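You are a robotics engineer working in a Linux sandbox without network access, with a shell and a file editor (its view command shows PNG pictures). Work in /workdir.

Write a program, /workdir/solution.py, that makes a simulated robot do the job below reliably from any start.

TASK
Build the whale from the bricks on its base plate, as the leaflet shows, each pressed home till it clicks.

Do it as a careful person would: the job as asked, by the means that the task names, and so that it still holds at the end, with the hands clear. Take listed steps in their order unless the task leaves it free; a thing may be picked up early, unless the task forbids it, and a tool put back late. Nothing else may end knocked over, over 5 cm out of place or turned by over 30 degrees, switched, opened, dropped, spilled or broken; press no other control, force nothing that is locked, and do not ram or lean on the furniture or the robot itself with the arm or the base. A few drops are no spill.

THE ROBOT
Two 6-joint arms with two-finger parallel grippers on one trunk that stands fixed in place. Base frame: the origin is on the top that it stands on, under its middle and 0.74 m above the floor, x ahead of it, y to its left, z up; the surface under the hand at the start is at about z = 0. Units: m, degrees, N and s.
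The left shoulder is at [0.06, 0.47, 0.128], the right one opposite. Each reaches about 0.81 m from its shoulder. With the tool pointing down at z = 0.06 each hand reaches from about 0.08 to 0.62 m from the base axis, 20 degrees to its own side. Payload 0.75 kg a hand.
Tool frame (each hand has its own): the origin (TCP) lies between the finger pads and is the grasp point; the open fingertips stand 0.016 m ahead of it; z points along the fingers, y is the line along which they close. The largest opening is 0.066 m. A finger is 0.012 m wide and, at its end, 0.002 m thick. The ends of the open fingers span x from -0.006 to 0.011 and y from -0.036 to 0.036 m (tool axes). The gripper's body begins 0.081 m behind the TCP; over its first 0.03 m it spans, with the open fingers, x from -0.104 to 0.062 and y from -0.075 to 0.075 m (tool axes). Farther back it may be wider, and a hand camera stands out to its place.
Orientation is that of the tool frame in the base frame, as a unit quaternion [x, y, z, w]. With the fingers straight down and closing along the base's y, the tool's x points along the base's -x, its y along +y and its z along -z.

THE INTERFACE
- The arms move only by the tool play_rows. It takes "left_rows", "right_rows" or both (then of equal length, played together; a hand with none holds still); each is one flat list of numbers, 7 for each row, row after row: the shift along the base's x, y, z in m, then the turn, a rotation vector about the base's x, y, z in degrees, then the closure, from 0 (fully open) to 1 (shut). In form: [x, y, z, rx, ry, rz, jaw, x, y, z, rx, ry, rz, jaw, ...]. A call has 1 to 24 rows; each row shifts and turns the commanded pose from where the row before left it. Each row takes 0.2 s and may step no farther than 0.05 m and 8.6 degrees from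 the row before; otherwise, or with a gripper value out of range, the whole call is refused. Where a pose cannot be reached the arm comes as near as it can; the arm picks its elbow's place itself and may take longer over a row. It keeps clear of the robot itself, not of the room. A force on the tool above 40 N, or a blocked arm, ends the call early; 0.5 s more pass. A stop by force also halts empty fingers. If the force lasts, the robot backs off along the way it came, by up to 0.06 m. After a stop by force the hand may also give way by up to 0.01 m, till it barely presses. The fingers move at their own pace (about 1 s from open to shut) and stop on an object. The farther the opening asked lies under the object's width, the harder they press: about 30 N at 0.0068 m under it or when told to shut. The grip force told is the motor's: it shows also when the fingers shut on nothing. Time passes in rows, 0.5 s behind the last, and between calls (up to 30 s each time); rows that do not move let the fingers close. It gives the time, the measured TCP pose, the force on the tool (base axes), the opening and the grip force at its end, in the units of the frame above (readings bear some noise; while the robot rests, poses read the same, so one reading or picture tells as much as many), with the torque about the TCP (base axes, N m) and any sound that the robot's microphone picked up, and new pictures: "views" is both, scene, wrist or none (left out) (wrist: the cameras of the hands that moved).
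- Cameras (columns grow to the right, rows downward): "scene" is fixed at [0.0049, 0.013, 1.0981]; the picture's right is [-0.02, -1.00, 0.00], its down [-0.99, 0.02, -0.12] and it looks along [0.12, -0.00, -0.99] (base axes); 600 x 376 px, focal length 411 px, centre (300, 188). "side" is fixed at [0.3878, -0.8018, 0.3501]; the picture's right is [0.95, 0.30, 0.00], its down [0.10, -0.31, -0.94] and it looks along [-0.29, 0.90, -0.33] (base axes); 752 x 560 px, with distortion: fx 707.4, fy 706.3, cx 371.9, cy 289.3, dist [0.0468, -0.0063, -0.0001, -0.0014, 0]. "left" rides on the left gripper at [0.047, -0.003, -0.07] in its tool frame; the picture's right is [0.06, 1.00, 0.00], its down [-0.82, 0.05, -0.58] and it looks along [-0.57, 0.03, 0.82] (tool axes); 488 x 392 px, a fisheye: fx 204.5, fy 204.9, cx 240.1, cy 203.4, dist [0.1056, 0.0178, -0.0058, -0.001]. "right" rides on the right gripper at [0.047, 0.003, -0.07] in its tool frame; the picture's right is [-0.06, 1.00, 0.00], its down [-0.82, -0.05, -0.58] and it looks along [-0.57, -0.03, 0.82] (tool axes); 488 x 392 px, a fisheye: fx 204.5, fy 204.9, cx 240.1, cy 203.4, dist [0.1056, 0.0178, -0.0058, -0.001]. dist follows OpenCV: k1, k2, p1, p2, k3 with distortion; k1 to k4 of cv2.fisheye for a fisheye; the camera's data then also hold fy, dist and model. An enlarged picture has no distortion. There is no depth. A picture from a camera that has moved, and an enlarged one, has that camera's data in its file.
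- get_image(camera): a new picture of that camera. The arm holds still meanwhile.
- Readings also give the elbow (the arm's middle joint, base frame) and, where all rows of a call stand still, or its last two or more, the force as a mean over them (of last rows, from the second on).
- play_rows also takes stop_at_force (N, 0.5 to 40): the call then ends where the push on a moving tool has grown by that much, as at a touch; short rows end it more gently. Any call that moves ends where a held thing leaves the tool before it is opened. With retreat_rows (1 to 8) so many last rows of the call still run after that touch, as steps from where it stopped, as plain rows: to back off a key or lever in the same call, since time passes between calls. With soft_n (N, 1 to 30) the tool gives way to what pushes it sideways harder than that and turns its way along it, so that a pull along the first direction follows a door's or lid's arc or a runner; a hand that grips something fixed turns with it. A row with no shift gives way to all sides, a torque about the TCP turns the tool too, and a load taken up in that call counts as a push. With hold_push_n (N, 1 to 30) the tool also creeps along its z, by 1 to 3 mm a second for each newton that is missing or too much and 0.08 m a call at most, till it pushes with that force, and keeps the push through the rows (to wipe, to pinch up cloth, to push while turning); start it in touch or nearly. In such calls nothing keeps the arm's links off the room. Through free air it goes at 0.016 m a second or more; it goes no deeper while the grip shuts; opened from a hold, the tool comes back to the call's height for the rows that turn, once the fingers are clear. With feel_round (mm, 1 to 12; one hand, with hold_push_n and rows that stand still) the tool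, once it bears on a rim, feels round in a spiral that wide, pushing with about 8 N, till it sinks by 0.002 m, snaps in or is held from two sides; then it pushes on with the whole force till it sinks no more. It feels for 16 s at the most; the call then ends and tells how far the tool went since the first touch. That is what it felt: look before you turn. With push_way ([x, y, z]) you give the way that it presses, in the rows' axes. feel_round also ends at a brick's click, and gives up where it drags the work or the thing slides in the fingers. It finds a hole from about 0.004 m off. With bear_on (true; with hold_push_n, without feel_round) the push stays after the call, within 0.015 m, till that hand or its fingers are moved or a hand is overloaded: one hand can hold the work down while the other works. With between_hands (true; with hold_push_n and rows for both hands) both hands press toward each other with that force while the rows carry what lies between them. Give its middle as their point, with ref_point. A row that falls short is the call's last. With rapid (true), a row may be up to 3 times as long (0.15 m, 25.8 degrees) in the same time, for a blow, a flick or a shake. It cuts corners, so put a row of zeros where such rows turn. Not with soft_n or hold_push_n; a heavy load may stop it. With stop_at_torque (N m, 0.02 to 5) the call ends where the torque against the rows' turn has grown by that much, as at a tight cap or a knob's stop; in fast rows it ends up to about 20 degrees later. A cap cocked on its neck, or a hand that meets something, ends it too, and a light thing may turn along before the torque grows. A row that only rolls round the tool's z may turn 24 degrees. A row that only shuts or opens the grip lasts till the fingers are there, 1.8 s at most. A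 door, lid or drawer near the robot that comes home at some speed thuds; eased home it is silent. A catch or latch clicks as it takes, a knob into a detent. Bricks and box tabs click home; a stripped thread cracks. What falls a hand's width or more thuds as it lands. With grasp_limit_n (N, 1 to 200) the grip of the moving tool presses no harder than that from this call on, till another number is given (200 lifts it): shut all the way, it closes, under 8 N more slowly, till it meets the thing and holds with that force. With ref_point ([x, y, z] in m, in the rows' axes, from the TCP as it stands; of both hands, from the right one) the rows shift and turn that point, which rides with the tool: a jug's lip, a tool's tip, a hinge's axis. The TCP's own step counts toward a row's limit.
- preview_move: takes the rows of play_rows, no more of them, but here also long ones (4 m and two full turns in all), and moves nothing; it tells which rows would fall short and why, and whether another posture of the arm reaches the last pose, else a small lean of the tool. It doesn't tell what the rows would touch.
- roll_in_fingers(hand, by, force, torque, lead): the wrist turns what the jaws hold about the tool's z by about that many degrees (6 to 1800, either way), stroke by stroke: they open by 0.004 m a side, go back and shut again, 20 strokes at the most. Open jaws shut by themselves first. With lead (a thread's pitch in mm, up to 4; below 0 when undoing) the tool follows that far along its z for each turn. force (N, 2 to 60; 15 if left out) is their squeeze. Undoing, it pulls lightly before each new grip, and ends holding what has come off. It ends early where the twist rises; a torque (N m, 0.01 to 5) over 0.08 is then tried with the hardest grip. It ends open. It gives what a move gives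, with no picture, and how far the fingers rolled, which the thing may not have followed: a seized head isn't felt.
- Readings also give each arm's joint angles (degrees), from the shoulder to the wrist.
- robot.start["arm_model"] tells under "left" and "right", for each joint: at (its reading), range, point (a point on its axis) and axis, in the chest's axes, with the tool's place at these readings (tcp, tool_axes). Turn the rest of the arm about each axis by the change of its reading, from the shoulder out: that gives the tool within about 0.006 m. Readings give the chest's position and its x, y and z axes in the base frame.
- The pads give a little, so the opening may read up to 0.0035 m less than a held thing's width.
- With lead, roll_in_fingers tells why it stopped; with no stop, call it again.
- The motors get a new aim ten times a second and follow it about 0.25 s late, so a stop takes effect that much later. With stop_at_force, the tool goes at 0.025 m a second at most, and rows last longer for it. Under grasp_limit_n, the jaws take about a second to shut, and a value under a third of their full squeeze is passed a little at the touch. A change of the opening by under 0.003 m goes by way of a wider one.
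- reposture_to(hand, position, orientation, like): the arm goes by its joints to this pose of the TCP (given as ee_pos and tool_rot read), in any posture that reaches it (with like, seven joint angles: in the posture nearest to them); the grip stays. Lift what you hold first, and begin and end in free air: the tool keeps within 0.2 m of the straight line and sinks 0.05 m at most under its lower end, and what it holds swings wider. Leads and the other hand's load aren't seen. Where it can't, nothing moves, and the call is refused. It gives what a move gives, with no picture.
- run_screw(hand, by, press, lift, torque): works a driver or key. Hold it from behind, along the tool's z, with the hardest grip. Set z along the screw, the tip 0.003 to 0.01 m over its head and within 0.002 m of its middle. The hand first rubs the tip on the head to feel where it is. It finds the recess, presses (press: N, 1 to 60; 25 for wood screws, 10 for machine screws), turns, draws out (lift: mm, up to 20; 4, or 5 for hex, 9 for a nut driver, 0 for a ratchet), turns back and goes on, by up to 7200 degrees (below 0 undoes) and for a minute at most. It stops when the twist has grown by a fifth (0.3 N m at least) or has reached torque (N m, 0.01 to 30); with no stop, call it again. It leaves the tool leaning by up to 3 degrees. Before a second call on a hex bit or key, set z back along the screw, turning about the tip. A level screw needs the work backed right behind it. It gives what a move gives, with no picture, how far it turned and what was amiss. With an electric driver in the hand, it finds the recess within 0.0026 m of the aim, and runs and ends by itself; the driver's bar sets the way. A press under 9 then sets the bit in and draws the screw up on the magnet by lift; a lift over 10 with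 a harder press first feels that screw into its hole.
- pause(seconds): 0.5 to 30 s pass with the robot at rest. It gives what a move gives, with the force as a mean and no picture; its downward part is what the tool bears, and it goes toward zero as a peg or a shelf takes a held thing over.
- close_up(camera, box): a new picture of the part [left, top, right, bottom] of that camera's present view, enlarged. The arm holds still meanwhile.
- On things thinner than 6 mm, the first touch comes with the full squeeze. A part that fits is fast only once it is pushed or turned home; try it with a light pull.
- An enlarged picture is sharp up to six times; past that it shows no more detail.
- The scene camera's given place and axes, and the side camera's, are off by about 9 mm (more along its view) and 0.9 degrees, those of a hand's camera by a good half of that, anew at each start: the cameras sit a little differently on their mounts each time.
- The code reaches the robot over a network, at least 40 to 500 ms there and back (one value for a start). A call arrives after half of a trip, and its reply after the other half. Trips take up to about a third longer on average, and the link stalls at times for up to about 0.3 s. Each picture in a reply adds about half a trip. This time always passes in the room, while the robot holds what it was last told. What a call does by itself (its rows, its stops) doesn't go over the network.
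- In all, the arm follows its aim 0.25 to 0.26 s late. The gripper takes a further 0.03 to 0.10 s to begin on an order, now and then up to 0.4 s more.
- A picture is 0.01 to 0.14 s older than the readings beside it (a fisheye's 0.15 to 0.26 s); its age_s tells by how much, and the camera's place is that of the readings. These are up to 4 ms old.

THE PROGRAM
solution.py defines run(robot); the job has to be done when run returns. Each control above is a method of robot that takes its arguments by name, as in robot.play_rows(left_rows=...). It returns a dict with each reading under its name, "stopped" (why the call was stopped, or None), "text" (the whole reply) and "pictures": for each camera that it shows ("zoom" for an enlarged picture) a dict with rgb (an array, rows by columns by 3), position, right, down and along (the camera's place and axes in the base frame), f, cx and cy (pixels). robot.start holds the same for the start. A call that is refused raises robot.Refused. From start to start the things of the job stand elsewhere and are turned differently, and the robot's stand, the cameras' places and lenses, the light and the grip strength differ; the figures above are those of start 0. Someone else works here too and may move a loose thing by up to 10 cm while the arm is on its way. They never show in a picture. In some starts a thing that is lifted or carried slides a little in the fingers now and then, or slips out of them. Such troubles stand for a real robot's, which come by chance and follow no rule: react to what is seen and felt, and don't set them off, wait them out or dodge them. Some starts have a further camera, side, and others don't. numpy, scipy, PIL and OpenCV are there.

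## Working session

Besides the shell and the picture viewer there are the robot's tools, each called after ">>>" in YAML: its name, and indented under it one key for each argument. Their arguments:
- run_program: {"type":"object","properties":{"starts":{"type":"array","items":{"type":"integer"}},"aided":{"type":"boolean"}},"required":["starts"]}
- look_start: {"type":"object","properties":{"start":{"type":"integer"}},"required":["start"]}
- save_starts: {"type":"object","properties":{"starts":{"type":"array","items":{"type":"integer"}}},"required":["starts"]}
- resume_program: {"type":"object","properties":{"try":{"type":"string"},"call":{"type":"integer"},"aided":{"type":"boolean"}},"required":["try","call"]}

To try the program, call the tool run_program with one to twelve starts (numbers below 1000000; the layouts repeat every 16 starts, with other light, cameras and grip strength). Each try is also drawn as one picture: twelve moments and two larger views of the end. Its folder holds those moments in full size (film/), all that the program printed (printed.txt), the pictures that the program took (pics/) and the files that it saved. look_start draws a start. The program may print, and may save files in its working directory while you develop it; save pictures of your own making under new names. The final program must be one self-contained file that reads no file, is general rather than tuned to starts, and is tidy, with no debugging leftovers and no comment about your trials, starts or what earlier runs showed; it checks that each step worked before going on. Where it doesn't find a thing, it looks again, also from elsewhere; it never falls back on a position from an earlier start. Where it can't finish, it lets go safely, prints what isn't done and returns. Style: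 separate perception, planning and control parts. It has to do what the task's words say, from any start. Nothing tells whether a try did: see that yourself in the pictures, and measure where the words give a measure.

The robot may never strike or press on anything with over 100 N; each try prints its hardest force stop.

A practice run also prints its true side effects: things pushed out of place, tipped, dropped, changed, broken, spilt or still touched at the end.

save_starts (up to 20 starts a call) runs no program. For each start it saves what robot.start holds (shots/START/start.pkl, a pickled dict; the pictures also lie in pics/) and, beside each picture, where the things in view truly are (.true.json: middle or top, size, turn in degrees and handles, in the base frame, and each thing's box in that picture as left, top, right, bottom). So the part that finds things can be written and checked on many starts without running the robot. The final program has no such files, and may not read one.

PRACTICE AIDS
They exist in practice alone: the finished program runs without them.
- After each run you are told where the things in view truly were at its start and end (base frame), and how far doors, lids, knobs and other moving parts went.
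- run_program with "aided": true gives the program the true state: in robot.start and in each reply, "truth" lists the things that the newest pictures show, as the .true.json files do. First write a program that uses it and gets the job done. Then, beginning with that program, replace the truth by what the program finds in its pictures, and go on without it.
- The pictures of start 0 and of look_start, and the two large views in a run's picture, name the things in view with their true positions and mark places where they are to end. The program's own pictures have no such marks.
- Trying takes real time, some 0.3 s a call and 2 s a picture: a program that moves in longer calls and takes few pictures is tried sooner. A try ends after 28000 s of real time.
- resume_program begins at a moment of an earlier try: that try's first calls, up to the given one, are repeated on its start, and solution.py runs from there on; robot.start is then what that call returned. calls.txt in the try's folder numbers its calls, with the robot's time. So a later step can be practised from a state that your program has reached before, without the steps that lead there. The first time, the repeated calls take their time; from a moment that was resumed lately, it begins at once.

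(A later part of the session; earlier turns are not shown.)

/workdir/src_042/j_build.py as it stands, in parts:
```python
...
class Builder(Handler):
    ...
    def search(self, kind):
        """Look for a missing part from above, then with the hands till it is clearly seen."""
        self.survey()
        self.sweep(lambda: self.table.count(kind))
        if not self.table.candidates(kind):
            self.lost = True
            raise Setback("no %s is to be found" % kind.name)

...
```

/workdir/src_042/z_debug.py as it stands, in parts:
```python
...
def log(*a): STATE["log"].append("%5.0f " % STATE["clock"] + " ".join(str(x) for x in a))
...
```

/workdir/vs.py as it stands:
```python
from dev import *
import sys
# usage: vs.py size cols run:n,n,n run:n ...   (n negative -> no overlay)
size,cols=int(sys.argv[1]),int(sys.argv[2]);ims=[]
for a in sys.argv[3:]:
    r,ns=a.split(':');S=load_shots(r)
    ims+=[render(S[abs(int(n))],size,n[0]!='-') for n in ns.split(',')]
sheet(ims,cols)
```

```bash
cd /workdir; cat src/i_handle.py; grep -n -B3 -A25 "class Ear" src/g_arm.py
```

```text
# =============================================================================
# Control: taking, laying down and seating a part
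# =============================================================================

class Handler(Surveyor):
    """Handles single parts, and checks each move with the hand's camera.

    `on_studs` tells that the held part may be caught on the whale's studs, so that it must not be lifted blindly;
    `left_at` is where a part that did not go home was last seen.
    """

    RESTING, ENTERED = STUD_H + 0.1 * MM, STUD_H - 1.8 * MM

    def __init__(self, robot):
        super().__init__(robot)
        self.wanted_room = Planner.LEAST_ROOM
        self.on_studs, self.left_at = False, None

    # --- taking and laying down ----------------------------------------------

    def close_in(self, arm, kind, place, grip, flat=True):
        """Bring the fingers just above the part at `place` and look once more; returns its pose and the grip's."""
        table, goal = self.table, place @ grip
        over = raised(goal, max(apply(place, kind.shape.corners)[:, 2].max() + STUD_H + 8 * MM - goal[2, 3],
                                self.planner.low.lift_over(apply(goal, arm.outline()), 0.0) + 5 * MM))
        level = raised(goal, arm.tips[2, 3] - goal[2, 3])
        if abs(wrap(hand_yaw(goal) - hand_yaw(arm.tips))) > 20 * DEG:
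            self.travel(arm, level)
        arm.follow([level, over], 15 * MM)
        picture = arm.look(surroundings(place, kind.shape, 8 * MM))
        fit = table.see_part(picture, arm.covers(), kind, place, flat)
        shot("take", picture, (kind.body, fit))  #DBG
        log("take %.2f" % fit.score, show(difference(arm.camera @ fit.pose, place)), arm.calibration.offsets / DEG, "leeway %.0f" % (arm.reach.leeway(goal) / MM))  #DBG
        if flat and FAINT_FIT < fit.score < 0.55:
            overturned = place @ pose((0, 0, kind.shape.height + STUD_H), rot((np.pi, 0, 0)))
            if table.see_part(picture, arm.covers(), kind, overturned, False).score > fit.score + 0.2:
                self.lost = True
                raise Setback("the %s lies upside down" % kind.name)
        if fit.score < FAIR_FIT:
            raise Setback("the %s is no longer where it was" % kind.name)
        if flat:
            seen = upright(arm.learn_from(fit, floor=floor_at(table.board, place[:3, 3])))
            return seen, seen @ grip
        seen = arm.camera @ fit.pose
        rolled = yaw_of(inverse(place) @ seen) if kind.shape.form == "round" else 0.0
        return seen, seen @ flat_pose(0, 0, 0, -rolled) @ grip

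    def take(self, arm, kind, place, grasp, flat=True):
        """Shut the fingers on the part that lies at `place`."""
        arm.set_opening(grasp.opening)
        place, goal = self.close_in(arm, kind, place, grasp.tips, flat)
        arm.follow([raised(goal, arm.tips[2, 3] - goal[2, 3]), goal], 8 * MM)
        aside = min((grasp.opening - grasp.width) / 3, 2 * MM)
        if not arm.settle(goal, aside, 0.9 * MM if grasp.tips[2, 3] < PLATE_H else 2 * MM):
            self.grow_cautious(arm.reach, goal)
            raise Setback("the fingers don't get down beside the %s" % kind.name)
        arm.grip(0.0)
        log("grip %.1f" % (arm.opening / MM), show(difference(goal, arm.tips)))  #DBG
        if abs(arm.opening - grasp.width) > 5 * MM:
            raise Setback("the fingers missed the %s" % kind.name)
        arm.load, arm.held = kind, inverse(arm.tips) @ place
        arm.held[1, 3] = inverse(grasp.tips)[1, 3]
        self.on_studs = self.lost = False
        self.table.forget(*self.table.parts_near(place[:3, 3], Table.SAME_PLACE))

    def grow_cautious(self, reach, tips):
        """The hand was held up on its way to that pose: keep farther from the robot itself, or from other parts."""
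        near = min(reach.leeway(tips), self.planner.elbow_room(tips) - reach.caution)
        if near < 15 * MM:
            reach.caution += max(near, 0) + 4 * MM
        else:
            self.wanted_room += 1.5 * MM

    def drop_caution(self):
        self.wanted_room = Planner.LEAST_ROOM
        for reach in self.arms:
            reach.caution = 0.0

    def lift(self, arm):
        """Raise the part that has been taken, and see how it sits in the fingers."""
        away = arm.reach.way_out(apply(arm.tips @ arm.held, arm.load.shape.corners))
        arm.follow([raised(arm.tips, 13 * MM), pose(away) @ raised(arm.tips, 22 * MM)], 14 * MM)
        self.ear.clicked = False
        arm.see_load(arm.look(surroundings(arm.tips @ arm.held, arm.load.shape, 8 * MM)), steady=False)

    def comes_free(self, arm):
        """Raise the held part a little and see whether the base plate stays down; if it comes along, go back.

        Where the hand hides the base plate, only a part that leans too far to be on any studs counts as free.
        """
        start, area = arm.tips, surroundings(self.table.base, BASE_PLATE.shape, 15 * MM)
        base = self.table.track_base(arm.look(area), self.table.base, arm.covers())
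        if base is None and tilt_of(start @ arm.held) > 15 * DEG:
            return True
        self.on_studs = True
        if base is None:
            raise Setback("the base plate is not to be seen")
        arm.rise(10 * MM)
        self.on_studs = not self.table.shows_base_down(arm.look(area), base, arm.covers())
        if self.on_studs:
            arm.follow([start], 5 * MM)
        return not self.on_studs

    def put_down(self, arm, step, taker):
        """Lay the held part where the arm with the reach `taker` can take it again.

        A tumbled part is turned as far as the hand can lean and left to tip onto a face; which one has to be seen.
        """
        kind, table = arm.load, self.table
        for steepest in (STEEPEST_LEAN, STEEPEST_LEAN - 6 * DEG, 50 * DEG, MOST_LEAN):
            grip = laying(kind.shape, arm.held, steepest)
            reaches = arm.reach, arm.reach if is_steep(grip) else taker
            place = self.planner.free_spot(step, grip, *reaches, arm.tips[:3, 3])
            if place is None:
                continue
            log("put down", show(place), show(place @ grip))  #DBG
            lookout = place @ laying(kind.shape, arm.held, MOST_LEAN)
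            self.travel(arm, raised(lookout, LOOSE_TOP + HEADROOM - place[2, 3]))
            self.scan(arm)
            grip = laying(kind.shape, arm.held, steepest)
            if self.planner.room_for(kind.shape, place, grip) < 3 * MM:
                continue
            goal = place @ grip
            arm.follow([raised(goal, max(arm.tips[2, 3] - goal[2, 3], 3 * MM)), raised(goal, 3 * MM)], 10 * MM)
            down = arm.tips[2, 3] - goal[2, 3] < 8 * MM
            if down and not is_steep(goal):
                arm.press(2.0, max(arm.tips[2, 3] - goal[2, 3], 0))
                down = arm.tips[2, 3] - goal[2, 3] < 3.5 * MM
            if down:
                lies = arm.tips @ arm.held
                log("let go at tilt %.0f" % (tilt_of(lies) / DEG))  #DBG
                self.lost, self.last_seen = tilt_of(lies) > 30 * DEG, lies[:3, 3]
                if not self.lost:
                    table.note(kind, upright(lies, place[2, 3]))
                self.let_go(arm, arm.opening + 13.5 * MM)
                return
            table.note(None, place)
            arm.relax()
            arm.rise(25 * MM)
        raise Setback("there is no room to put the %s down" % kind.name)

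    @staticmethod
    def let_go(arm, opening):
        arm.load = None
        arm.relax()
        arm.grip(opening)
        arm.rise(26 * MM)

    # --- dragging things into reach ------------------------------------------

    @staticmethod
    def drag(arm, tips, shift):
        """Set the shut fingertips among the studs of a thing and drag it by the shift."""
        arm.grip(0.0)
        arm.follow([raised(tips, arm.tips[2, 3] - tips[2, 3]), raised(tips, STUD_H + 4 * MM)], 10 * MM)
        arm.hop(tips, 2.0)
        arm.drag(shift, 3.0)
        arm.relax()
        arm.rise(20 * MM)
        arm.set_opening(OPEN_WIDTH)

    def bring_base_into_reach(self):
        """Drag the base plate a little if the arms can hardly reach the seats that are left."""
        shift = self.planner.better_place_for_base(LEAFLET[len(self.table.built):], 45 * MM)
        reach, grip = (None, None) if shift is None else self.planner.dragging_base(shift)
        if reach is None:
            return
        log("drag base", shift / MM)  #DBG
        arm = self.arms[reach]
        arm.set_opening(OPEN_WIDTH)
        self.look_down_on(arm, grip)
        self.drag(arm, self.table.base @ grip, shift)
        self.table.base = pose(shift) @ self.table.base
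        self.look_down_on(arm, grip)

    def drag_free(self, kind, place, flat=True):
        """Drag the part at `place` to where the fingers get round it; returns the arm, which then stands over it."""
        way = self.planner.freeing(kind.shape, place)
        self.drop_caution()
        if way is None:
            raise Setback("the fingers can't get round the %s" % kind.name)
        reach, grip, shift = way
        log("drag part", shift / MM)  #DBG
        arm = self.go_over(reach, place @ grip)
        arm.set_opening(Grasp.OPENINGS[0])
        place, tips = self.close_in(arm, kind, place, grip, flat)
        self.last_seen = place[:3, 3] + shift
        self.drag(arm, tips, shift)
        return self.go_over(reach, pose(shift) @ tips)

    # --- seating -------------------------------------------------------------

    def seat(self, arm, step):
        """Put the held part on its seat and press it home."""
        self.press_home(arm, step, self.press_on(arm, step, *self.set_on(arm, step)))

    def set_on(self, arm, step):
        """Set the part lightly on the studs till it is seen to lie right. Returns the base plate's pose and the gap.

        Each landing that misses shifts the aim of the next ones.
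        """
        table, shape = self.table, step.kind.shape
        seat = self.planner.seating(arm.reach, step, inverse(arm.held))[1]
        base = self.look_down_on(arm, seat @ inverse(arm.held))
        landings, just_landed, bias = 0, False, np.zeros(2)
        for _ in range(20):
            lies = inverse(base @ seat) @ arm.tips @ arm.held
            aside, height = lie_of(shape, lies)
            room = finger_room(table, seat @ inverse(arm.held))
            if just_landed:
                bias = np.clip(bias - (0.7 if landings > 1 else 0.25) * lies[:2, 3], -4 * MM, 4 * MM)
            rest = base @ seat @ pose((*bias, self.RESTING)) @ inverse(arm.held)
            allowed = np.interp(landings, (2, 8), (0.55 * MM, 1.0 * MM)) + 0.8 * MM * (height < self.ENTERED)
            if aside < allowed and height < self.RESTING + 0.6 * MM:
                return base, height
            self.on_studs = False
            if room < -3.4 * MM or not self.planner.attainable(arm.reach, rest):
                raise Setback("the %s has slid too far in the fingers" % step.kind.name)
            lean = tilt_of(inverse(rest) @ arm.tips_at(arm.trimmed(rest, arm.joints)))
            just_landed = height < 12 * MM and lean < 1.6 * DEG
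            if just_landed:
                self.on_studs, landings = True, landings + 1
                arm.hop(rest, 3.0)
            else:
                self.come_close(arm, rest, base @ side_step(table, step) @ inverse(base))
            picture = arm.look(surroundings(base @ seat, shape, 22 * MM))
            arm.see_load(picture, [(table.assembly, inverse(picture.frame) @ base, -0.5 * MM)])
            base = self.measure_base(picture, base, arm.covers())
        raise Setback("the %s does not find its studs" % step.kind.name)

    @staticmethod
    def come_close(arm, rest, aside):
        """Go to just above `rest`, shifted aside, and leaning so that the wrist's last step sets the hand upright."""
        goal = arm.tips_at(arm.trimmed(raised(aside @ rest, 3.5 * MM), arm.joints_for(rest, arm.joints)))
        clear = raised(arm.tips, max(goal[2, 3] + 3 * MM - arm.tips[2, 3], 0))
        arm.follow([clear, raised(goal, clear[2, 3] - goal[2, 3]), goal], 8 * MM)

    def press_on(self, arm, step, base, gap):
        """Press the held part down by the gap and let go; only lightly where the fingers would jam among the studs."""
        self.on_studs, bottom = True, arm.tips[2, 3] - gap
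        if finger_room(self.table, inverse(base) @ raised(arm.tips, -gap)) <= 0:
            arm.press(4.5, 0.0)
        else:
            for force in (min(7 + 2.8 * len(studs_under(self.table, step)), 30), 33):
                arm.press(force, max(arm.tips[2, 3] - bottom, 0))
                if self.ear.clicked:
                    break
        self.lost, self.last_seen = True, arm.tips[:3, 3]
        self.let_go(arm, 39 * MM)
        return base

    def press_home(self, arm, step, base):
        """Push on the part's studs till it is seen to be down and has clicked."""
        kind, shape, studs = step.kind, step.kind.shape, studs_under(self.table, step)
        for pushes in range(4):
            picture = arm.look(surroundings(base @ step.seat, shape, 22 * MM))
            part = (kind.body, inverse(picture.frame) @ base @ step.seat, 3 * MM)
            base = self.measure_base(picture, base, arm.covers() + [part])
            fit = self.table.see_seated(picture, arm.covers(), step, base, 0 if self.ear.clicked else 2 * MM)
            shot("sure", picture, (kind.body, fit))  #DBG
            lies = inverse(base @ step.seat) @ picture.frame @ fit.pose
            gap, aside = apply(lies, studs)[:, 2].max(), lie_of(shape, lies)[0]
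            there = fit.score > WEAK_FIT and aside < 2.5 * MM and gap > -3 * MM
            log("SURE %.2f" % fit.score, "gap %.1f" % (gap / MM), "click", self.ear.clicked)  #DBG
            if self.ear.clicked and (gap < 1.6 * MM or pushes or not there):
                return
            if pushes == 3 and there and gap < 1.6 * MM:
                print("The %s is down, but no click was heard." % kind.name)
                return
            if not there or pushes == 3 or (gap > self.ENTERED and pushes > (0 if aside > MM else 1)):
                self.left_at = picture.frame @ fit.pose if there else None
                raise Setback("the %s is not seated" % kind.name)
            middle = np.r_[np.clip(studs.mean(0)[:2], shape.studs.min(0), shape.studs.max(0)), shape.height + STUD_H]
            force = min(14 + 2 * len(studs) + 6 * pushes, 33)
            self.push_studs(arm, apply(base @ step.seat @ lies, middle), force, max(lies[2, 3], 0))

    @staticmethod
    def push_studs(arm, point, force, gap):
        """Set the fingertips on the studs at both sides of the point, push them down by the gap, and draw back."""
        top = hand_down(*point, hand_yaw(arm.tips))
        arm.grip(PITCH - TIP_THICK)
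        arm.follow([raised(top, arm.tips[2, 3] - top[2, 3]), raised(top, 4 * MM)], 8 * MM)
        arm.hop(top, 3.0)
        arm.press(force, gap)
        arm.relax()
        arm.rise(16 * MM)
        arm.grip(44 * MM)
8-    """Something did not go as planned."""
9-
10-
11:class Ear:
12-    """Follows the sounds of the bricks: a click as one goes home, a pop as one comes off."""
13-
14-    def __init__(self):
15-        self.clicked = False
16-
17-    def listen(self, reply):
18-        for line in reply["text"].splitlines():
19-            if line.startswith("heard") and ("click" in line or "pop" in line):
20-                self.clicked = line.rfind("click") > line.rfind("pop")
21-            if "heard" in line: log(line)  #DBG
22-
23-
24-class Arm:
25-    """Moves the fingertips of one arm, allowing for the joints' offsets, friction and softness.
26-
27-    `load` is the kind of part in the fingers and `held` its pose in their frame; `mount` is the camera's.
28-    """
29-
30-    PLAY = np.array([0.28, 0.65, 0.35, 0.12, 0.15, 0.3]) * DEG
31-    FINEST = np.array([0.02, 0.04, 0.04, 0.04, 0.04, 0.1]) * DEG
32-    STIFFNESS = np.array([43, 265, 227, 10, 37, 10.4])
33-    SAG = np.array([0, 1.85, 1.8, 0, 0, 0]) * DEG
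34-    SHOULDER, SHOULDER_AND_WRIST = 1, [1, 3, 4, 5]
35-    ROW_SHIFT, ROW_TURN, MOST_ROWS = 0.048, 8.4 * DEG, 24
36-
```

```bash
cd /workdir; grep -l "pop" runs/0[2-4]*/log.txt | head -40; grep -h "heard" runs/0[3-4]*/log.txt | sed 's/^ *[0-9]* //' | sort | uniq -c | sort -rn; ls runs/042_start152
```

```text
runs/020_start34/log.txt
runs/020_start40/log.txt
runs/021_start46/log.txt
runs/022_start33/log.txt
runs/022_start34/log.txt
runs/022_start37/log.txt
runs/025_start49/log.txt
runs/025_start56/log.txt
runs/041_start137/log.txt
runs/041_start138/log.txt
runs/041_start140/log.txt
runs/042_start152/log.txt
    495 heard: click
      4 heard: pop
      1 heard: click, click
calls.txt
film
film.png
log.txt
moves.pkl
pics
printed.txt
shots000.pkl
shots014.pkl
shots024.pkl
shots039.pkl
shots057.pkl
shots065.pkl
shots073.pkl
shots090.pkl
shots100.pkl
shots110.pkl
shots121.pkl
shots132.pkl
solution.py
```

```bash
cd /workdir; for s in 041_start137 041_start138 041_start140; do echo == $s; grep -n -B6 -A14 "heard: pop" runs/$s/log.txt | grep -E "STEP|heard|press|SURE|lies|SETBACK|held " | cut -c1-110; grep -B200 "heard: pop" runs/$s/log.txt | grep STEP | tail -1; done; grep -n "16[5-9]\.\|17[0-2]\." runs/042_start152/calls.txt | cut -c1-250 | head -30
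```

```text
== 041_start137
616-  642   held 0.63 slid (-0.0 -0.0 -0.0 | -0.1 -0.1 -0.0) at [-1.33  0.05  4.64]
618-  642 lies (-0.1 -0.1 3.2 | -0.3 -0.1 -0.1) aside 0.15
619-  642 heard: click
620-  645   press 18 F [ 1.  -1.7 19.9] click True
621:  646 heard: pop
625-  650 lies (0.1 0.3 0.3 | -1.3 -0.3 0.1) aside 0.41
626-  650 SURE 0.68 gap 0.5 click False
627-  652 heard: click
630-  658   press 22 F [ 3.5 -3.4 23.2] click True
634-  662 lies (0.0 0.1 -0.0 | -0.7 -0.2 0.1) aside 0.16
635-  662 SURE 0.65 gap 0.1 click True
  616 ==== STEP 8 grey 2x4 plate
== 041_start138
666-  734   held 0.52 slid (-0.0 -0.1 0.1 | 0.2 0.2 0.0) at [0.23 0.02 7.8 ]
668-  734 lies (0.1 0.0 3.0 | 0.4 -0.6 -0.0) aside 0.10
669-  734 heard: click
670-  737   press 18 F [ 2.  -1.9 21.6] click True
671:  738 heard: pop
675-  741 lies (-0.1 0.1 0.0 | 0.7 1.2 -0.2) aside 0.23
676-  741 SURE 0.50 gap 0.3 click False
679-  746 heard: click
680-  748   press 22 F [-1.3  1.3 18.5] click True
684-  752 lies (-0.2 0.2 -0.4 | 0.6 0.3 -0.0) aside 0.28
685-  752 SURE 0.57 gap -0.3 click True
  711 ==== STEP 9 blue sloped brick
== 041_start140
449-  520   held 0.43 slid (1.5 -0.4 -0.2 | 1.0 3.1 -0.7) at [-0.6  -0.33  6.58]
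451-  520 lies (0.1 -0.4 2.8 | -2.1 3.5 0.1) aside 0.43
452-  520 heard: click
453-  523   press 18 F [-0.4  0.4 17.7] click True
454:  525 heard: pop
458-  528 lies (0.6 -0.0 -1.2 | -0.5 0.1 0.2) aside 0.67
459-  528 SURE 0.58 gap -1.1 click False
460-  531 heard: click
463-  537   press 22 F [-2.   2.1 18.3] click True
467-  542 lies (0.8 0.0 -1.4 | -0.4 -0.2 0.1) aside 0.78
468-  542 SURE 0.63 gap -1.3 click True
  468 ==== STEP 6 blue sloped brick
101:101 165.8 s play_rows
102:102 165.9 s close_up
103:103 168.2 s play_rows
104:104 169.4 s play_rows
105:105 170.9 s play_rows
106:106 172.5 s play_rows
107:107 172.6 s close_up
```

```bash
cd /workdir; python3 vs.py 480 3 042_start152:31,32,33,34,35,38
```

```text
(no output)
```

View /workdir/v/l.png

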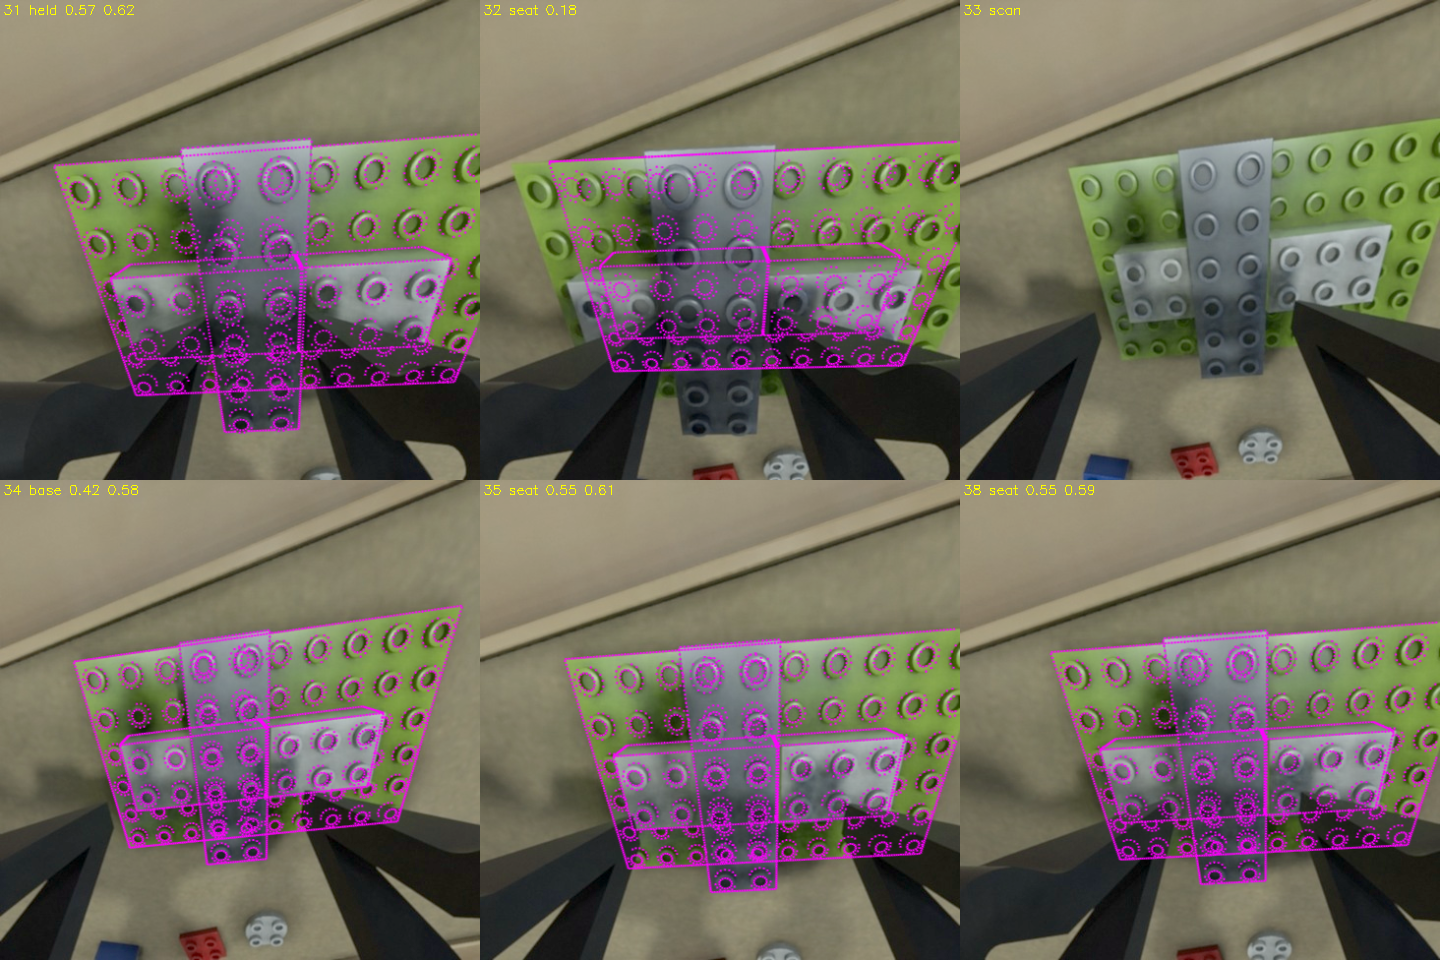

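```bash
cd /workdir; sed -n 36,269p src/g_arm.py; diff src_034/g_arm.py src/g_arm.py | head -80
```

```text
    def __init__(self, robot, side, ear):
        self.robot, self.side, self.ear = robot, side, ear
        self.chain = Chain(robot.start, side)
        self.reach = Reach(self.chain)
        self.calibration = Calibration(self.chain)
        self.lens = Picture(robot.start["pictures"][side])
        self.told_mount = inverse(self.chain.forward(self.chain.home)[0]) @ self.lens.frame
        self.mount = self.told_mount
        self.load = self.held = None
        self.pressing = self.stopped = False
        self._read(robot.start)
        self.aim = self.joints
        self.set_opening(self.opening)

    # --- state ---------------------------------------------------------------

    def _read(self, reply):
        tcp = pose(reply[self.side + "_ee_pos"], Rotation.from_quat(reply[self.side + "_tool_rot"]).as_matrix())
        guess = np.array(reply[self.side + "_joint angles"])[Chain.JOINTS] * DEG
        self.joints = self.chain.solve(tcp @ TCP_TO_TIPS, guess)[0]
        self.opening, self.clock = reply[self.side + "_grip_width"], reply["clock"]
        self.ear.listen(reply)
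        self.force = np.array(reply[self.side + "_force"])  #DBG
        STATE["clock"] = reply["clock"]  #DBG

    def tips_at(self, joints):
        return self.chain.forward(joints + self.calibration.offsets)[0]

    @property
    def tips(self):
        return self.tips_at(self.joints)

    @property
    def camera(self):
        return self.tips @ self.mount

    @property
    def grips_a_part(self):
        return self.closure == 1 and self.opening > 2 * PITCH - 5 * MM

    def outline(self):
        """Points round the hand and the part in it, in the fingertips' frame."""
        points = hand_points(max(self.opening, (1 - self.closure) * OPEN_WIDTH))
        if self.load is None:
            return points
        return np.r_[points, apply(self.held, np.r_[ring_round(self.load.shape), self.load.shape.corners])]

    def joints_for(self, tips, near):
        offsets = self.calibration.offsets
        return self.chain.solve(tips, near + offsets)[0] - offsets

    def trimmed(self, tips, near):
        """Joint angles that give the place and heading of `tips` by shoulder and wrist alone.

        These joints are the easiest to move by a fraction of a millimetre; the hand leans a little for it.
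        """
        joints, free = near.copy(), np.ix_([0, 1, 2, 5], self.SHOULDER_AND_WRIST)
        for _ in range(2):
            now, jacobian = self.chain.forward(joints + self.calibration.offsets)
            joints[self.SHOULDER_AND_WRIST] += np.linalg.solve(jacobian[free], difference(tips, now)[[0, 1, 2, 5]])
        return joints

    # --- rows ----------------------------------------------------------------

    def _aims(self, path):
        """The motors' aims along a path of joint angles: a turning joint is led by the play that friction leaves."""
        aims, last, lead, idle = [], self.joints, np.zeros(6), np.zeros(6)
        for joints in path:
            turning = np.abs(joints - last) > self.FINEST
            idle = np.where(turning, 0, idle + 1)
            lead = np.where(turning, np.sign(joints - last) * self.PLAY, lead * (idle < 2))
            last = np.where(turning, joints, last)
            aims.append(joints + lead)
        return aims

    def _command(self, aim):
        """The pose to command for an aim: shoulder and elbow sag in proportion to their levers."""
        return self.chain.forward(aim + self.SAG * self.chain.forward(aim)[1][2])[0] @ inverse(TCP_TO_TIPS)

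    def _play(self, aims, pressing=False):
        """Play one row for each aim. In free air, a part of the miss that is left corrects the aim as it is known."""
        places = [self._command(aim) for aim in [self.aim] + aims]
        rows = []
        for here, there in zip(places, places[1:]):
            step = difference(there, here)
            count = 1 + int(max(np.linalg.norm(step[:3]) / self.ROW_SHIFT, np.linalg.norm(step[3:]) / self.ROW_TURN))
            rows += [[*(step[:3] / count), *(step[3:] / count / DEG), self.closure]] * count
        before = (self.joints, self.aim)  #DBG
        self.pressing = False
        for batch in np.array_split(rows, 1 + (len(rows) - 1) // self.MOST_ROWS):
            reply = self.robot.play_rows(**{self.side + "_rows": batch.ravel().tolist()})
            self._read(reply)
            self.aim, self.stopped = self.joints, bool(reply["stopped"])
            if self.stopped:
                raise Setback("the %s arm was stopped: %s" % (self.side, reply["stopped"]))
        self.pressing = pressing
        lead = np.clip(0.4 * (aims[-1] - self.joints), -self.PLAY, self.PLAY)
        self.aim = aims[-1] if pressing else self.joints + lead
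        STATE["moves"].append((self.side, STATE["clock"], before, np.array(aims), self.joints, pressing, self.force))  #DBG
        if self.load is not None and not self.grips_a_part:
            log("opening", self.opening)  #DBG
            raise Setback("the %s slipped out of the fingers" % self.load.name)

    # --- in free air ---------------------------------------------------------

    def follow(self, places, step=0.04):
        """Carry the fingertips through the poses, by straight pieces."""
        path, here = [self.joints], self.tips
        for there in places:
            change = difference(there, here)
            count = 1 + int(max(np.linalg.norm(change[:3]) / step, np.linalg.norm(change[3:]) / (7.5 * DEG)))
            for k in range(1, count + 1):
                path.append(self.joints_for(nudged(here, change * k / count), path[-1]))
            here = there
        self._play(self._aims(path[1:] + [path[-1]] * 2))
        log("  follow %s n%d miss %s F %s" % (self.side, len(path), show(difference(here, self.tips)), self.force))  #DBG

    def rise(self, height):
        self.follow([raised(self.tips, height)], 12 * MM)

    def settle(self, tips, aside, slack):
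        """Make up what the fingertips miss of that pose, but for so much sideways and in height. False if held up."""
        held_up = 0
        for attempt in range(6):
            miss = difference(self.tips, tips)
            held_up = held_up + 1 if miss[2] > 2.5 * MM else 0
            close = np.linalg.norm(miss[:2]) < aside and abs(miss[2]) < slack + 0.15 * MM * attempt
            if close or held_up == 2 or miss[2] > 6 * MM or attempt == 5:
                return not held_up
            self._play(self._aims([self.trimmed(tips, self.joints)] * 3))
            log("  trim miss %s" % show(difference(tips, self.tips)))  #DBG

    def set_opening(self, opening):
        """The fingers go to this opening with the next move."""
        self.closure = float(np.clip(1 - opening / OPEN_WIDTH, 0, 1))

    def grip(self, opening):
        """Move the fingers to this opening now; at 0 they shut on whatever is between them."""
        self.set_opening(opening)
        self._play([self.joints])

    # --- in touch ------------------------------------------------------------

    def _give(self, force):
        """How far past their places the joints have to be aimed for the fingertips to push down with that force."""
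        jacobian = self.chain.forward(self.joints + self.calibration.offsets)[1]
        return -force * jacobian[2] / self.STIFFNESS * (0, 1, 1, 0, 0, 0)

    def hop(self, tips, force, lift=3 * MM):
        """Lift clear by the shoulder, shift by the wrist, and come down at `tips` with a light force."""
        goal = self.trimmed(tips, self.joints)
        clear, over = self.joints.copy(), self.trimmed(raised(tips, lift), goal)[self.SHOULDER]
        clear[self.SHOULDER] = min(clear[self.SHOULDER], over)
        above = goal.copy()
        above[self.SHOULDER] = clear[self.SHOULDER]
        aims = self._aims([clear] * (1 + self.pressing) + [above] * 3 + [(above + goal) / 2, goal])
        self._play(aims + [aims[-1] + self._give(force)], pressing=True)
        log("  hop way", (goal - clear) / DEG, "left", (goal - self.joints) / DEG, "F", self.force)  #DBG

    def press(self, force, travel):
        """Push straight down with that force, on a thing that may give way by `travel`."""
        aim = self.trimmed(raised(self.tips, -travel), self.joints) + self._give(force)
        aim[self.SHOULDER] += self.PLAY[self.SHOULDER]
        self._play(list(np.linspace(self.aim, aim, 7)[1:]) + [aim], pressing=True)
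        log("  press %.0f F" % force, self.force, "click", self.ear.clicked)  #DBG

    def drag(self, shift, force):
        """Slide the fingertips along the table while they push down with that force."""
        start, path = self.tips, [self.joints]
        for share in np.linspace(0, 1, 2 + int(np.linalg.norm(shift) / (4 * MM)))[1:]:
            path.append(self.joints_for(pose(share * shift) @ start, path[-1]))
        self._play([aim + self._give(force) for aim in self._aims(path[1:] + path[-1:])], pressing=True)
        log("  drag miss", show(difference(pose(shift) @ start, self.tips)), self.force)  #DBG

    def relax(self):
        """Take the push off, without moving away."""
        if self.pressing:
            self._play(list(np.linspace(self.aim, self.joints, 4)[1:]))

    # --- the hand's camera ---------------------------------------------------

    def look(self, points=None):
        """An enlarged picture of the given points (base frame), or of all that is under the hand."""
        middle, half = self.lens.size * (0.5, 0.36), 122
        if points is not None:
            pixels = self.lens.project(apply(inverse(self.camera), points))
            low, high = np.maximum(pixels.min(0) - 6, 0), np.minimum(pixels.max(0) + 6, self.lens.size)
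            half = np.clip((high - low).max() / 2, 42, half)
            middle = np.clip((low + high) / 2, half + 16, self.lens.size - half - 16)
        reply = self.robot.close_up(camera=self.side, box=[int(v) for v in np.r_[middle - half, middle + half]])
        self.ear.listen(reply)
        picture = Picture(reply["pictures"]["zoom"])
        self.joints = self.chain.solve(picture.frame @ inverse(self.told_mount), self.joints)[0]
        picture.frame = self.camera
        return picture

    def covers(self, margin=0.7 * MM):
        """What the robot itself hides from the hand's camera: its fingers, the part between them and its mast."""
        back = inverse(self.mount)
        covers = [(Fingers(self.opening), back, margin)]
        if self.load is not None:
            covers.append((self.load.body, back @ self.held, margin))
        if np.linalg.norm(self.tips[:2, 3]) < 0.22:
            covers.append((MAST, inverse(self.camera), 4 * MM))
        return covers

    def see_load(self, picture, whale=(), steady=True):
        """See how the part sits in the fingers; it may have slid or swung. The whale's cover may hide some of it."""
        swings = [pose(rotation=rot((0, angle * DEG, 0))) for angle in (0, -14, 14, -28, 28)]
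        fit = fit_near(picture, self.load, [inverse(self.mount) @ swing @ self.held for swing in swings],
                       cover(self.covers()[0], *whale), steady)
        shot("held", picture, (self.load.body, fit))  #DBG
        log("  held %.2f" % fit.score, "slid", show(difference(self.mount @ fit.pose, self.held)), "at", (self.mount @ fit.pose)[:3, 3] / MM)  #DBG
        if fit.score < WEAK_FIT:
            raise Setback("the %s is not to be seen in the fingers" % self.load.name)
        self.held = self.mount @ fit.pose

    def learn_from(self, fit, track=None, floor=None):
        """Correct the joints' offsets by a look at a flat thing; returns that thing's pose in the base frame."""
        self.calibration.add(object() if track is None else track, self.joints, self.mount @ fit.pose, floor)
        return self.camera @ fit.pose

    def find_own_fingers(self):
        """Measure where the camera sits on the hand; returns that pose and the score of the match."""
        pictures = []
        for opening in (60 * MM, 30 * MM):
            self.grip(opening)
            span = apply(self.tips, [(0, -0.045, 0), (0, 0.045, 0), (0, 0, -0.02)])
            pictures.append((self.look(span), self.opening))
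        place, score = find_fingertips(pictures, inverse(self.told_mount))
        shot("fingers", pictures[0][0], (Fingers(pictures[0][1]), Fit(place, score)))  #DBG
        log("fingers %.2f" % score, show(difference(inverse(place), self.told_mount)))  #DBG
        return inverse(place), score
75c75
<         return self.closure == 1 and abs(self.opening - 2 * PITCH) < 5 * MM
---
>         return self.closure == 1 and self.opening > 2 * PITCH - 5 * MM
157,158c157,158
<     def settle(self, tips, slack):
<         """Make up what the fingertips miss of that pose, till their height is within the slack. False if held up."""
---
>     def settle(self, tips, aside, slack):
>         """Make up what the fingertips miss of that pose, but for so much sideways and in height. False if held up."""
163c163
<             close = np.linalg.norm(miss[:2]) < 2 * MM and abs(miss[2]) < slack + 0.15 * MM * attempt
---
>             close = np.linalg.norm(miss[:2]) < aside and abs(miss[2]) < slack + 0.15 * MM * attempt
```

```bash
cd /workdir; cat src/z_debug.py; grep -n -A32 "^def finger_room" src/f_plan.py; grep -n -A14 "^def studs_under" src/f_plan.py; cat runs/042_start152/printed.txt | tail -8; ls runs | sed 's/_start.*//' | uniq -c | tail -16 | tr '\n' ' '
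```

```text
import pickle
np.set_printoptions(linewidth=220, suppress=True, precision=2)
STATE = {"clock": 0, "shots": [], "log": [], "n": 0, "moves": [], "setbacks": 0, "most": 4, "until": 1500}
def log(*a): STATE["log"].append("%5.0f " % STATE["clock"] + " ".join(str(x) for x in a))
def show(p):
    if p is None: return "None"
    if np.ndim(p) == 1: return "(%.1f %.1f %.1f | %.1f %.1f %.1f)" % (*(p[:3] / MM), *(p[3:] / DEG))
    down = p[2, 2] < 0
    return "(%.0f %.0f %.1f y%.0f t%.1f)" % (*(p[:3, 3] / MM), (hand_yaw(p) if down else yaw_of(p)) / DEG, np.arccos(min(abs(p[2, 2]), 1)) / DEG)
Sighting.__repr__ = lambda s: "%s%s %.2f %s" % ("" if s.whole else "~", s.kind.name if s.kind else "?", s.score, show(s.pose))
def _desc(b):
    if isinstance(b, Fingers): return b.gap * 2
    return [(s.columns, s.rows, s.height, s.form, p) for s, p in b.members]
def shot(tag, pic, *items, **extra):
    if getattr(pic, "shot", None) is None:
        pic.shot = dict(n=STATE["n"], tag=tag, jpg=cv2.imencode(".jpg", pic.rgb, [1, 93])[1], frame=pic.frame, focal=pic.focal, centre=pic.centre, model=pic.model, dist=pic.dist, items=[], extra=extra)
        STATE["shots"].append(pic.shot); STATE["n"] += 1
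        log("  #%d %s" % (pic.shot["n"], tag))
    pic.shot["items"] += [(tag, _desc(b), f.pose, f.score) for b, f in items]
def save():
    open("log.txt", "w").write("\n".join(STATE["log"]) + "\n")
    pickle.dump(STATE["moves"], open("moves.pkl", "wb"))
    if STATE["shots"]:
        pickle.dump(STATE["shots"], open("shots%03d.pkl" % STATE["shots"][0]["n"], "wb")); STATE["shots"] = []
533:def finger_room(table, tips):
534-    """How far the fingertips, at that pose in the base plate's frame, stay above the studs next to them."""
535-    ends = apply(tips, [(x, y, 0) for x in (-TIP_HALF, TIP_HALF) for y in (-20 * MM, 20 * MM)])
536-    offsets = ends[:, None] - (table.assembly.studs() + (0, 0, STUD_H))
537-    return offsets[np.linalg.norm(offsets[..., :2], axis=2) < 10 * MM, 2].min(initial=np.inf)
538-
539-
540-def lie_of(shape, place):
541-    """How a part lies at `place` in its seat's frame: how far it is aside, and how high."""
542-    lies = place @ flat_pose(0, 0, 0, wrap(yaw_of(place), shape.symmetry) - yaw_of(place))
543-    feet = np.c_[shape.outline, np.zeros(len(shape.outline))] * 0.75
544-    log("lies", show(difference(lies, np.eye(4))), "aside %.2f" % (np.linalg.norm((apply(lies, feet) - feet)[:, :2], axis=1).max() / MM))  #DBG
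545-    return np.linalg.norm((apply(lies, feet) - feet)[:, :2], axis=1).max(), lies[2, 3]
546-
547-
548-def side_step(table, step):
549-    """A shift in the base plate's frame that keeps the step's part off its neighbour while it comes down."""
550-    for other in table.built:
551-        way = step.seat[0, 3] - other.seat[0, 3]
552-        beside = other.seat[2, 3] + other.kind.shape.height > step.seat[2, 3] + MM
553-        lengths = [np.abs(apply(s.seat, s.kind.shape.corners)[:, 0] - s.seat[0, 3]).max() for s in (step, other)]
554-        if beside and abs(way) < sum(lengths) + 3 * MM:
555-            return pose((np.sign(way) * 3 * MM, 0, 0))
556-    return np.eye(4)
527:def studs_under(table, step):
528-    """The studs that the step's part is to grip, in its seat's frame."""
529-    studs = apply(inverse(step.seat), table.assembly.studs())
530-    return studs[(np.abs(studs) < np.r_[step.kind.shape.half, MM]).all(1)]
531-
532-
533-def finger_room(table, tips):
534-    """How far the fingertips, at that pose in the base plate's frame, stay above the studs next to them."""
535-    ends = apply(tips, [(x, y, 0) for x in (-TIP_HALF, TIP_HALF) for y in (-20 * MM, 20 * MM)])
536-    offsets = ends[:, None] - (table.assembly.studs() + (0, 0, STUD_H))
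537-    return offsets[np.linalg.norm(offsets[..., :2], axis=2) < 10 * MM, 2].min(initial=np.inf)
538-
539-
540-def lie_of(shape, place):
541-    """How a part lies at `place` in its seat's frame: how far it is aside, and how high."""
Setback: the base plate is not where it was
The grey 2x6 plate is down, but no click was heard.
The whale is built.
clock 674.6
      1 026       6 027      12 028      12 029      12 030      12 031      12 032      12 033      12 034       8 035       6 036       9 037       1 039       1 040      12 041      12 042 
```

```bash
cd /workdir; grep -n -A22 "^LEAFLET" src/*.py | cut -d- -f3- | cut -c1-130; grep -n "STUD_H =\|PLATE_H =\|TIP_THICK =\|TIP_HALF =\|STUD_R" src/a_geometry.py src/c_hand.py | head; python3 - <<'E'
import glob,re,collections
st=collections.defaultdict(list)
for f in sorted(glob.glob('runs/0[2-4]*/log.txt')):
    run=int(f[5:8])
    if run<28 or run in range(35,41): continue
    t=open(f).read().split('==== STEP ')[1:]
    for b in t:
        n=int(b.split()[0])
        if n in (2,8):
            ev=[]
            for l in b.splitlines():
                m=re.search(r'press (\d+) F',l)
                if m and m.group(1)!='2': ev.append('p'+m.group(1))
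                if 'heard' in l: ev.append(l.split(': ')[1])
                if 'SETBACK' in l and ev: ev.append('SB')
            st[(n,' '.join(ev))].append(f[5:-8])
for k,v in sorted(st.items()): print(k,len(v),v[:3] if len(v)<4 else '')
E
```

```text
src/a_geometry.py:348:LEAFLET = [
    Step(WHITE_2X4, 6.5, 1), Step(WHITE_2X3, 3.0, 1),
    Step(GREY_2X6, 5.5, 4, 90),
    Step(BLUE_PLATE, 2.5, 4), Step(RED_2X2, 7.5, 4),
    Step(BLUE_2X4, 6.5, 5),
    Step(BLUE_SLOPE, 3.5, 5, 180), Step(BLUE_2X2, 1.5, 5),
    Step(GREY_2X4, 1.5, 8, 90),
    Step(BLUE_SLOPE, 7.5, 8),
    Step(BLUE_ROUND, 5.5, 8),
    Step(WHITE_ROUND, 5.5, 11),
]
LOOSE_KINDS = list(dict.fromkeys(step.kind for step in LEAFLET))
src/a_geometry.py:107:PLATE_H = 6.4 * MM
src/a_geometry.py:108:STUD_H = 4.2 * MM
src/a_geometry.py:109:STUD_R = 4.8 * MM
src/a_geometry.py:202:        rims = feet + radial * (STUD_R - 0.1 * MM) + (0, 0, STUD_H - 0.4 * MM)
src/a_geometry.py:206:                ((feet + radial * STUD_R)[near], along[near], 2), (rims[far], along[far], 2)]
src/a_geometry.py:221:            hidden[low] = gap.min(1) < (STUD_R + margin) ** 2
src/c_hand.py:10:TIP_HALF = 4.9 * MM
src/c_hand.py:11:TIP_THICK = 1.8 * MM
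(2, 'click p18') 3 ['031_start14', '041_start134', '042_start150']
(2, 'click p18 pop SB p22 p28 p33') 1 ['042_start152']
(2, 'p4 click p22') 61 
(8, '') 1 ['031_start16']
(8, 'click p18') 58 
(8, 'click p18 pop click p22') 1 ['041_start137']
```

```bash
cd /workdir; for s in 041_start137:612,636 041_start138:662,686 041_start140:445,469; do echo == $s; sed -n ${s#*:}p runs/${s%:*}/log.txt | cut -c1-150| grep -v "base 0\|lies"; done
```

```text
== 041_start137:612,636
  642   hop way [ 0.    0.31  0.    0.18 -0.27 -0.11] left [-0.01 -0.37  0.46 -0.02 -0.62  0.13] F [-8.3 10.8  0.5]
  642   #107 held
  642   held 0.63 slid (-0.0 -0.0 -0.0 | -0.1 -0.1 -0.0) at [-1.33  0.05  4.64]
  642 heard: click
  645   press 18 F [ 1.  -1.7 19.9] click True
  646 heard: pop
  650   follow left n4 miss (0.2 -0.2 -0.3 | -0.0 0.0 -0.0) F [ 4.6 -4.6  1.2]
  650   #108 seat
  650 SURE 0.68 gap 0.5 click False
  652 heard: click
  654   follow left n5 miss (-0.7 -1.1 3.2 | -0.2 -0.2 -0.2) F [ 2.6 -4.3 -0.2]
  656   hop way [ 0.    0.31  0.    0.31 -0.13 -0.18] left [-0.01  0.25 -0.34 -0.14 -0.02  0.07] F [-7.7  9.6  2.1]
  658   press 22 F [ 3.5 -3.4 23.2] click True
  661   follow left n3 miss (0.0 0.1 2.3 | 0.0 0.0 0.2) F [-0.5  0.7 -1.7]
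  662   #109 seat
  662 SURE 0.65 gap 0.1 click True
  662 ==== STEP 9 blue sloped brick
== 041_start138:662,686
  734   hop way [ 0.    0.36  0.    0.16 -0.    0.01] left [ 0.07 -0.07 -0.05 -0.18  0.11  0.13] F [-3.6  4.4  3.6]
  734   #117 held
  734   held 0.52 slid (-0.0 -0.1 0.1 | 0.2 0.2 0.0) at [0.23 0.02 7.8 ]
  734 heard: click
  737   press 18 F [ 2.  -1.9 21.6] click True
  738 heard: pop
  741   follow left n4 miss (0.6 -0.6 2.0 | -0.2 -0.2 -0.0) F [-1.3  3.  -2.1]
  741   #118 seat
  741 SURE 0.50 gap 0.3 click False
  744   follow left n3 miss (0.2 -0.6 3.9 | -0.3 -0.3 -0.0) F [ 3.  -4.1 -1.1]
  746   hop way [ 0.    0.37  0.    0.06 -0.16 -0.06] left [ 0.05  0.07  0.17 -0.05 -0.03  0.13] F [-1.3  1.   1.1]
  746 heard: click
  748   press 22 F [-1.3  1.3 18.5] click True
  751   follow left n3 miss (0.4 0.4 -1.4 | 0.3 -0.0 0.1) F [ 2.2 -3.9 -0.2]
  752   #119 seat
  752 SURE 0.57 gap -0.3 click True
  752 ==== STEP 10 light blue round brick
== 041_start140:445,469
  520   hop way [ 0.    0.31  0.   -0.55  1.18  0.71] left [ 0.01  0.09 -0.57 -0.21  0.38  0.03] F [-3.6  5.7  1.5]
  520   #79 held
  520   held 0.43 slid (1.5 -0.4 -0.2 | 1.0 3.1 -0.7) at [-0.6  -0.33  6.58]
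  520 heard: click
  523   press 18 F [-0.4  0.4 17.7] click True
  525 heard: pop
  528   follow left n4 miss (0.8 -0.9 -2.0 | -0.2 -0.3 0.0) F [-5.   8.5 -1.9]
  528   #80 seat
  528 SURE 0.58 gap -1.1 click False
  531 heard: click
  532   follow left n3 miss (-0.5 0.9 1.9 | -0.1 -0.2 0.0) F [ 0.9 -1.9 -0.8]
  535   hop way [ 0.    0.32  0.   -0.01  0.2   0.03] left [ 0.    0.27 -0.11  0.04  0.    0.02] F [-1.4  1.6  4.1]
  537   press 22 F [-2.   2.1 18.3] click True
  540   follow left n3 miss (0.4 -1.1 0.8 | -0.2 -0.1 0.0) F [ 3.8 -7.6  0.2]
  542   #81 seat
  542 SURE 0.63 gap -1.3 click True
  542 ==== STEP 7 blue 2x2 brick
```

```bash
cd /workdir; grep -n "STEP\|SETBACK" runs/042_start139/log.txt | cut -c1-80 | tr '\n' ';'; echo; grep -h "clock" runs/042_*/printed.txt | tr '\n' ' '
```

```text
40:   65 ==== STEP 0 white 2x4 brick;110:  126 ==== STEP 1 white 2x3 brick;155:  163 ==== STEP 2 grey 2x6 plate;203:  214 ==== STEP 3 blue 2x4 plate;230:  258 SETBACK no blue 2x4 plate can be taken;302:  321 ==== STEP 4 red 2x2 plate;373:  380 ==== STEP 5 blue 2x4 brick;411:  411 ==== STEP 6 blue sloped brick;451:  445 ==== STEP 7 blue 2x2 brick;534:  520 ==== STEP 8 grey 2x4 plate;577:  554 ==== STEP 9 blue sloped brick;653:  623 ==== STEP 10 light blue round brick;722:  693 ==== STEP 11 white round plate;
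clock 660.1 clock 724.5 clock 744.6 clock 656.0 clock 743.9 clock 582.3 clock 725.4 clock 530.8 clock 727.5 clock 605.6 clock 733.0 clock 674.6 
```

```bash
cd /workdir; sed -n 203,262p runs/042_start139/log.txt | grep -v "follow\|rim" | cut -c1-230
```

```text
  214 ==== STEP 3 blue 2x4 plate
  214 travel right (300 -479 200.0 y-0 t0.0)
  219 travel left (218 518 66.4 y70 t20.0)
  223   #36 scan
  223 scan [grey 2x4 plate 1.43 (203 501 -2.8 y71 t0.8)]
  223 travel left (138 -33 66.4 y-22 t0.0)
  232   #37 scan
  232 scan [blue 2x4 brick 1.94 (137 -34 0.3 y159 t0.4)]
  232 travel left (313 371 66.4 y-105 t0.0)
  239   #38 scan
  239 scan [grey 2x4 plate 1.82 (307 370 6.6 y77 t0.3), blue sloped brick 1.60 (289 268 4.4 y98 t1.0)]
  239 travel left (300 479 200.0 y-0 t0.0)
  246   #39 scene
  246 scene board 0.80 (329 24 0.0 y-90 t0.0) base 0.62 (370 -19 8.0 y-98 t0.0) [blue sloped brick 1.72 (418 497 -3.3 y26 t0.8), blue 2x4 brick 1.94 (137 -34 0.3 y159 t0.4), grey 2x4 plate 1.82 (307 370 6.6 y77 t0.3), blue 2x4 pla
  246 travel left (218 518 66.4 y70 t20.0)
  258   #40 scan
  258 scan [grey 2x4 plate 1.44 (203 501 -2.9 y71 t0.7)]
  258 SETBACK no blue 2x4 plate can be taken
  262   #41 scan
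  262 scan [grey 2x4 plate 1.49 (203 501 -3.4 y71 t0.8)]
  262 travel left (211 500 66.4 y-0 t0.0)
  267   #42 scan
  267 scan [blue 2x4 plate 1.96 (205 498 -1.6 y71 t0.1)]
  267 travel left (212 517 66.4 y71 t20.0)
  271   #43 scan
  271 scan [blue 2x4 plate 1.54 (203 501 -2.6 y71 t0.5)]
  271 plan left open 0.046 centred False direct False
  274   #44 take
  274 take 0.73 (0.3 0.1 0.5 | -0.4 0.6 -0.2) [ 0.86  0.1   0.51 -3.83  2.63  1.78] leeway 1
  277 grip 30.9 (0.8 -1.4 0.3 | -0.0 -0.3 -0.1)
  278   #45 held
  278   held 0.72 slid (0.1 -0.1 0.3 | 0.1 0.5 -0.4) at [18.54 -0.08 10.44]
  278 put down (64 248 0.0 y-90 t0.0) (64 227 3.6 y-90 t19.6)
  278 travel left (64 227 49.0 y-90 t19.6)
  288   #46 held
  288   held 0.73 slid (-0.2 -0.1 0.6 | 0.9 0.5 0.3) at [18.32 -0.16 11.07]
  288 scan []
  292   press 2 F [-0.2 -0.3  2.4] click False
```

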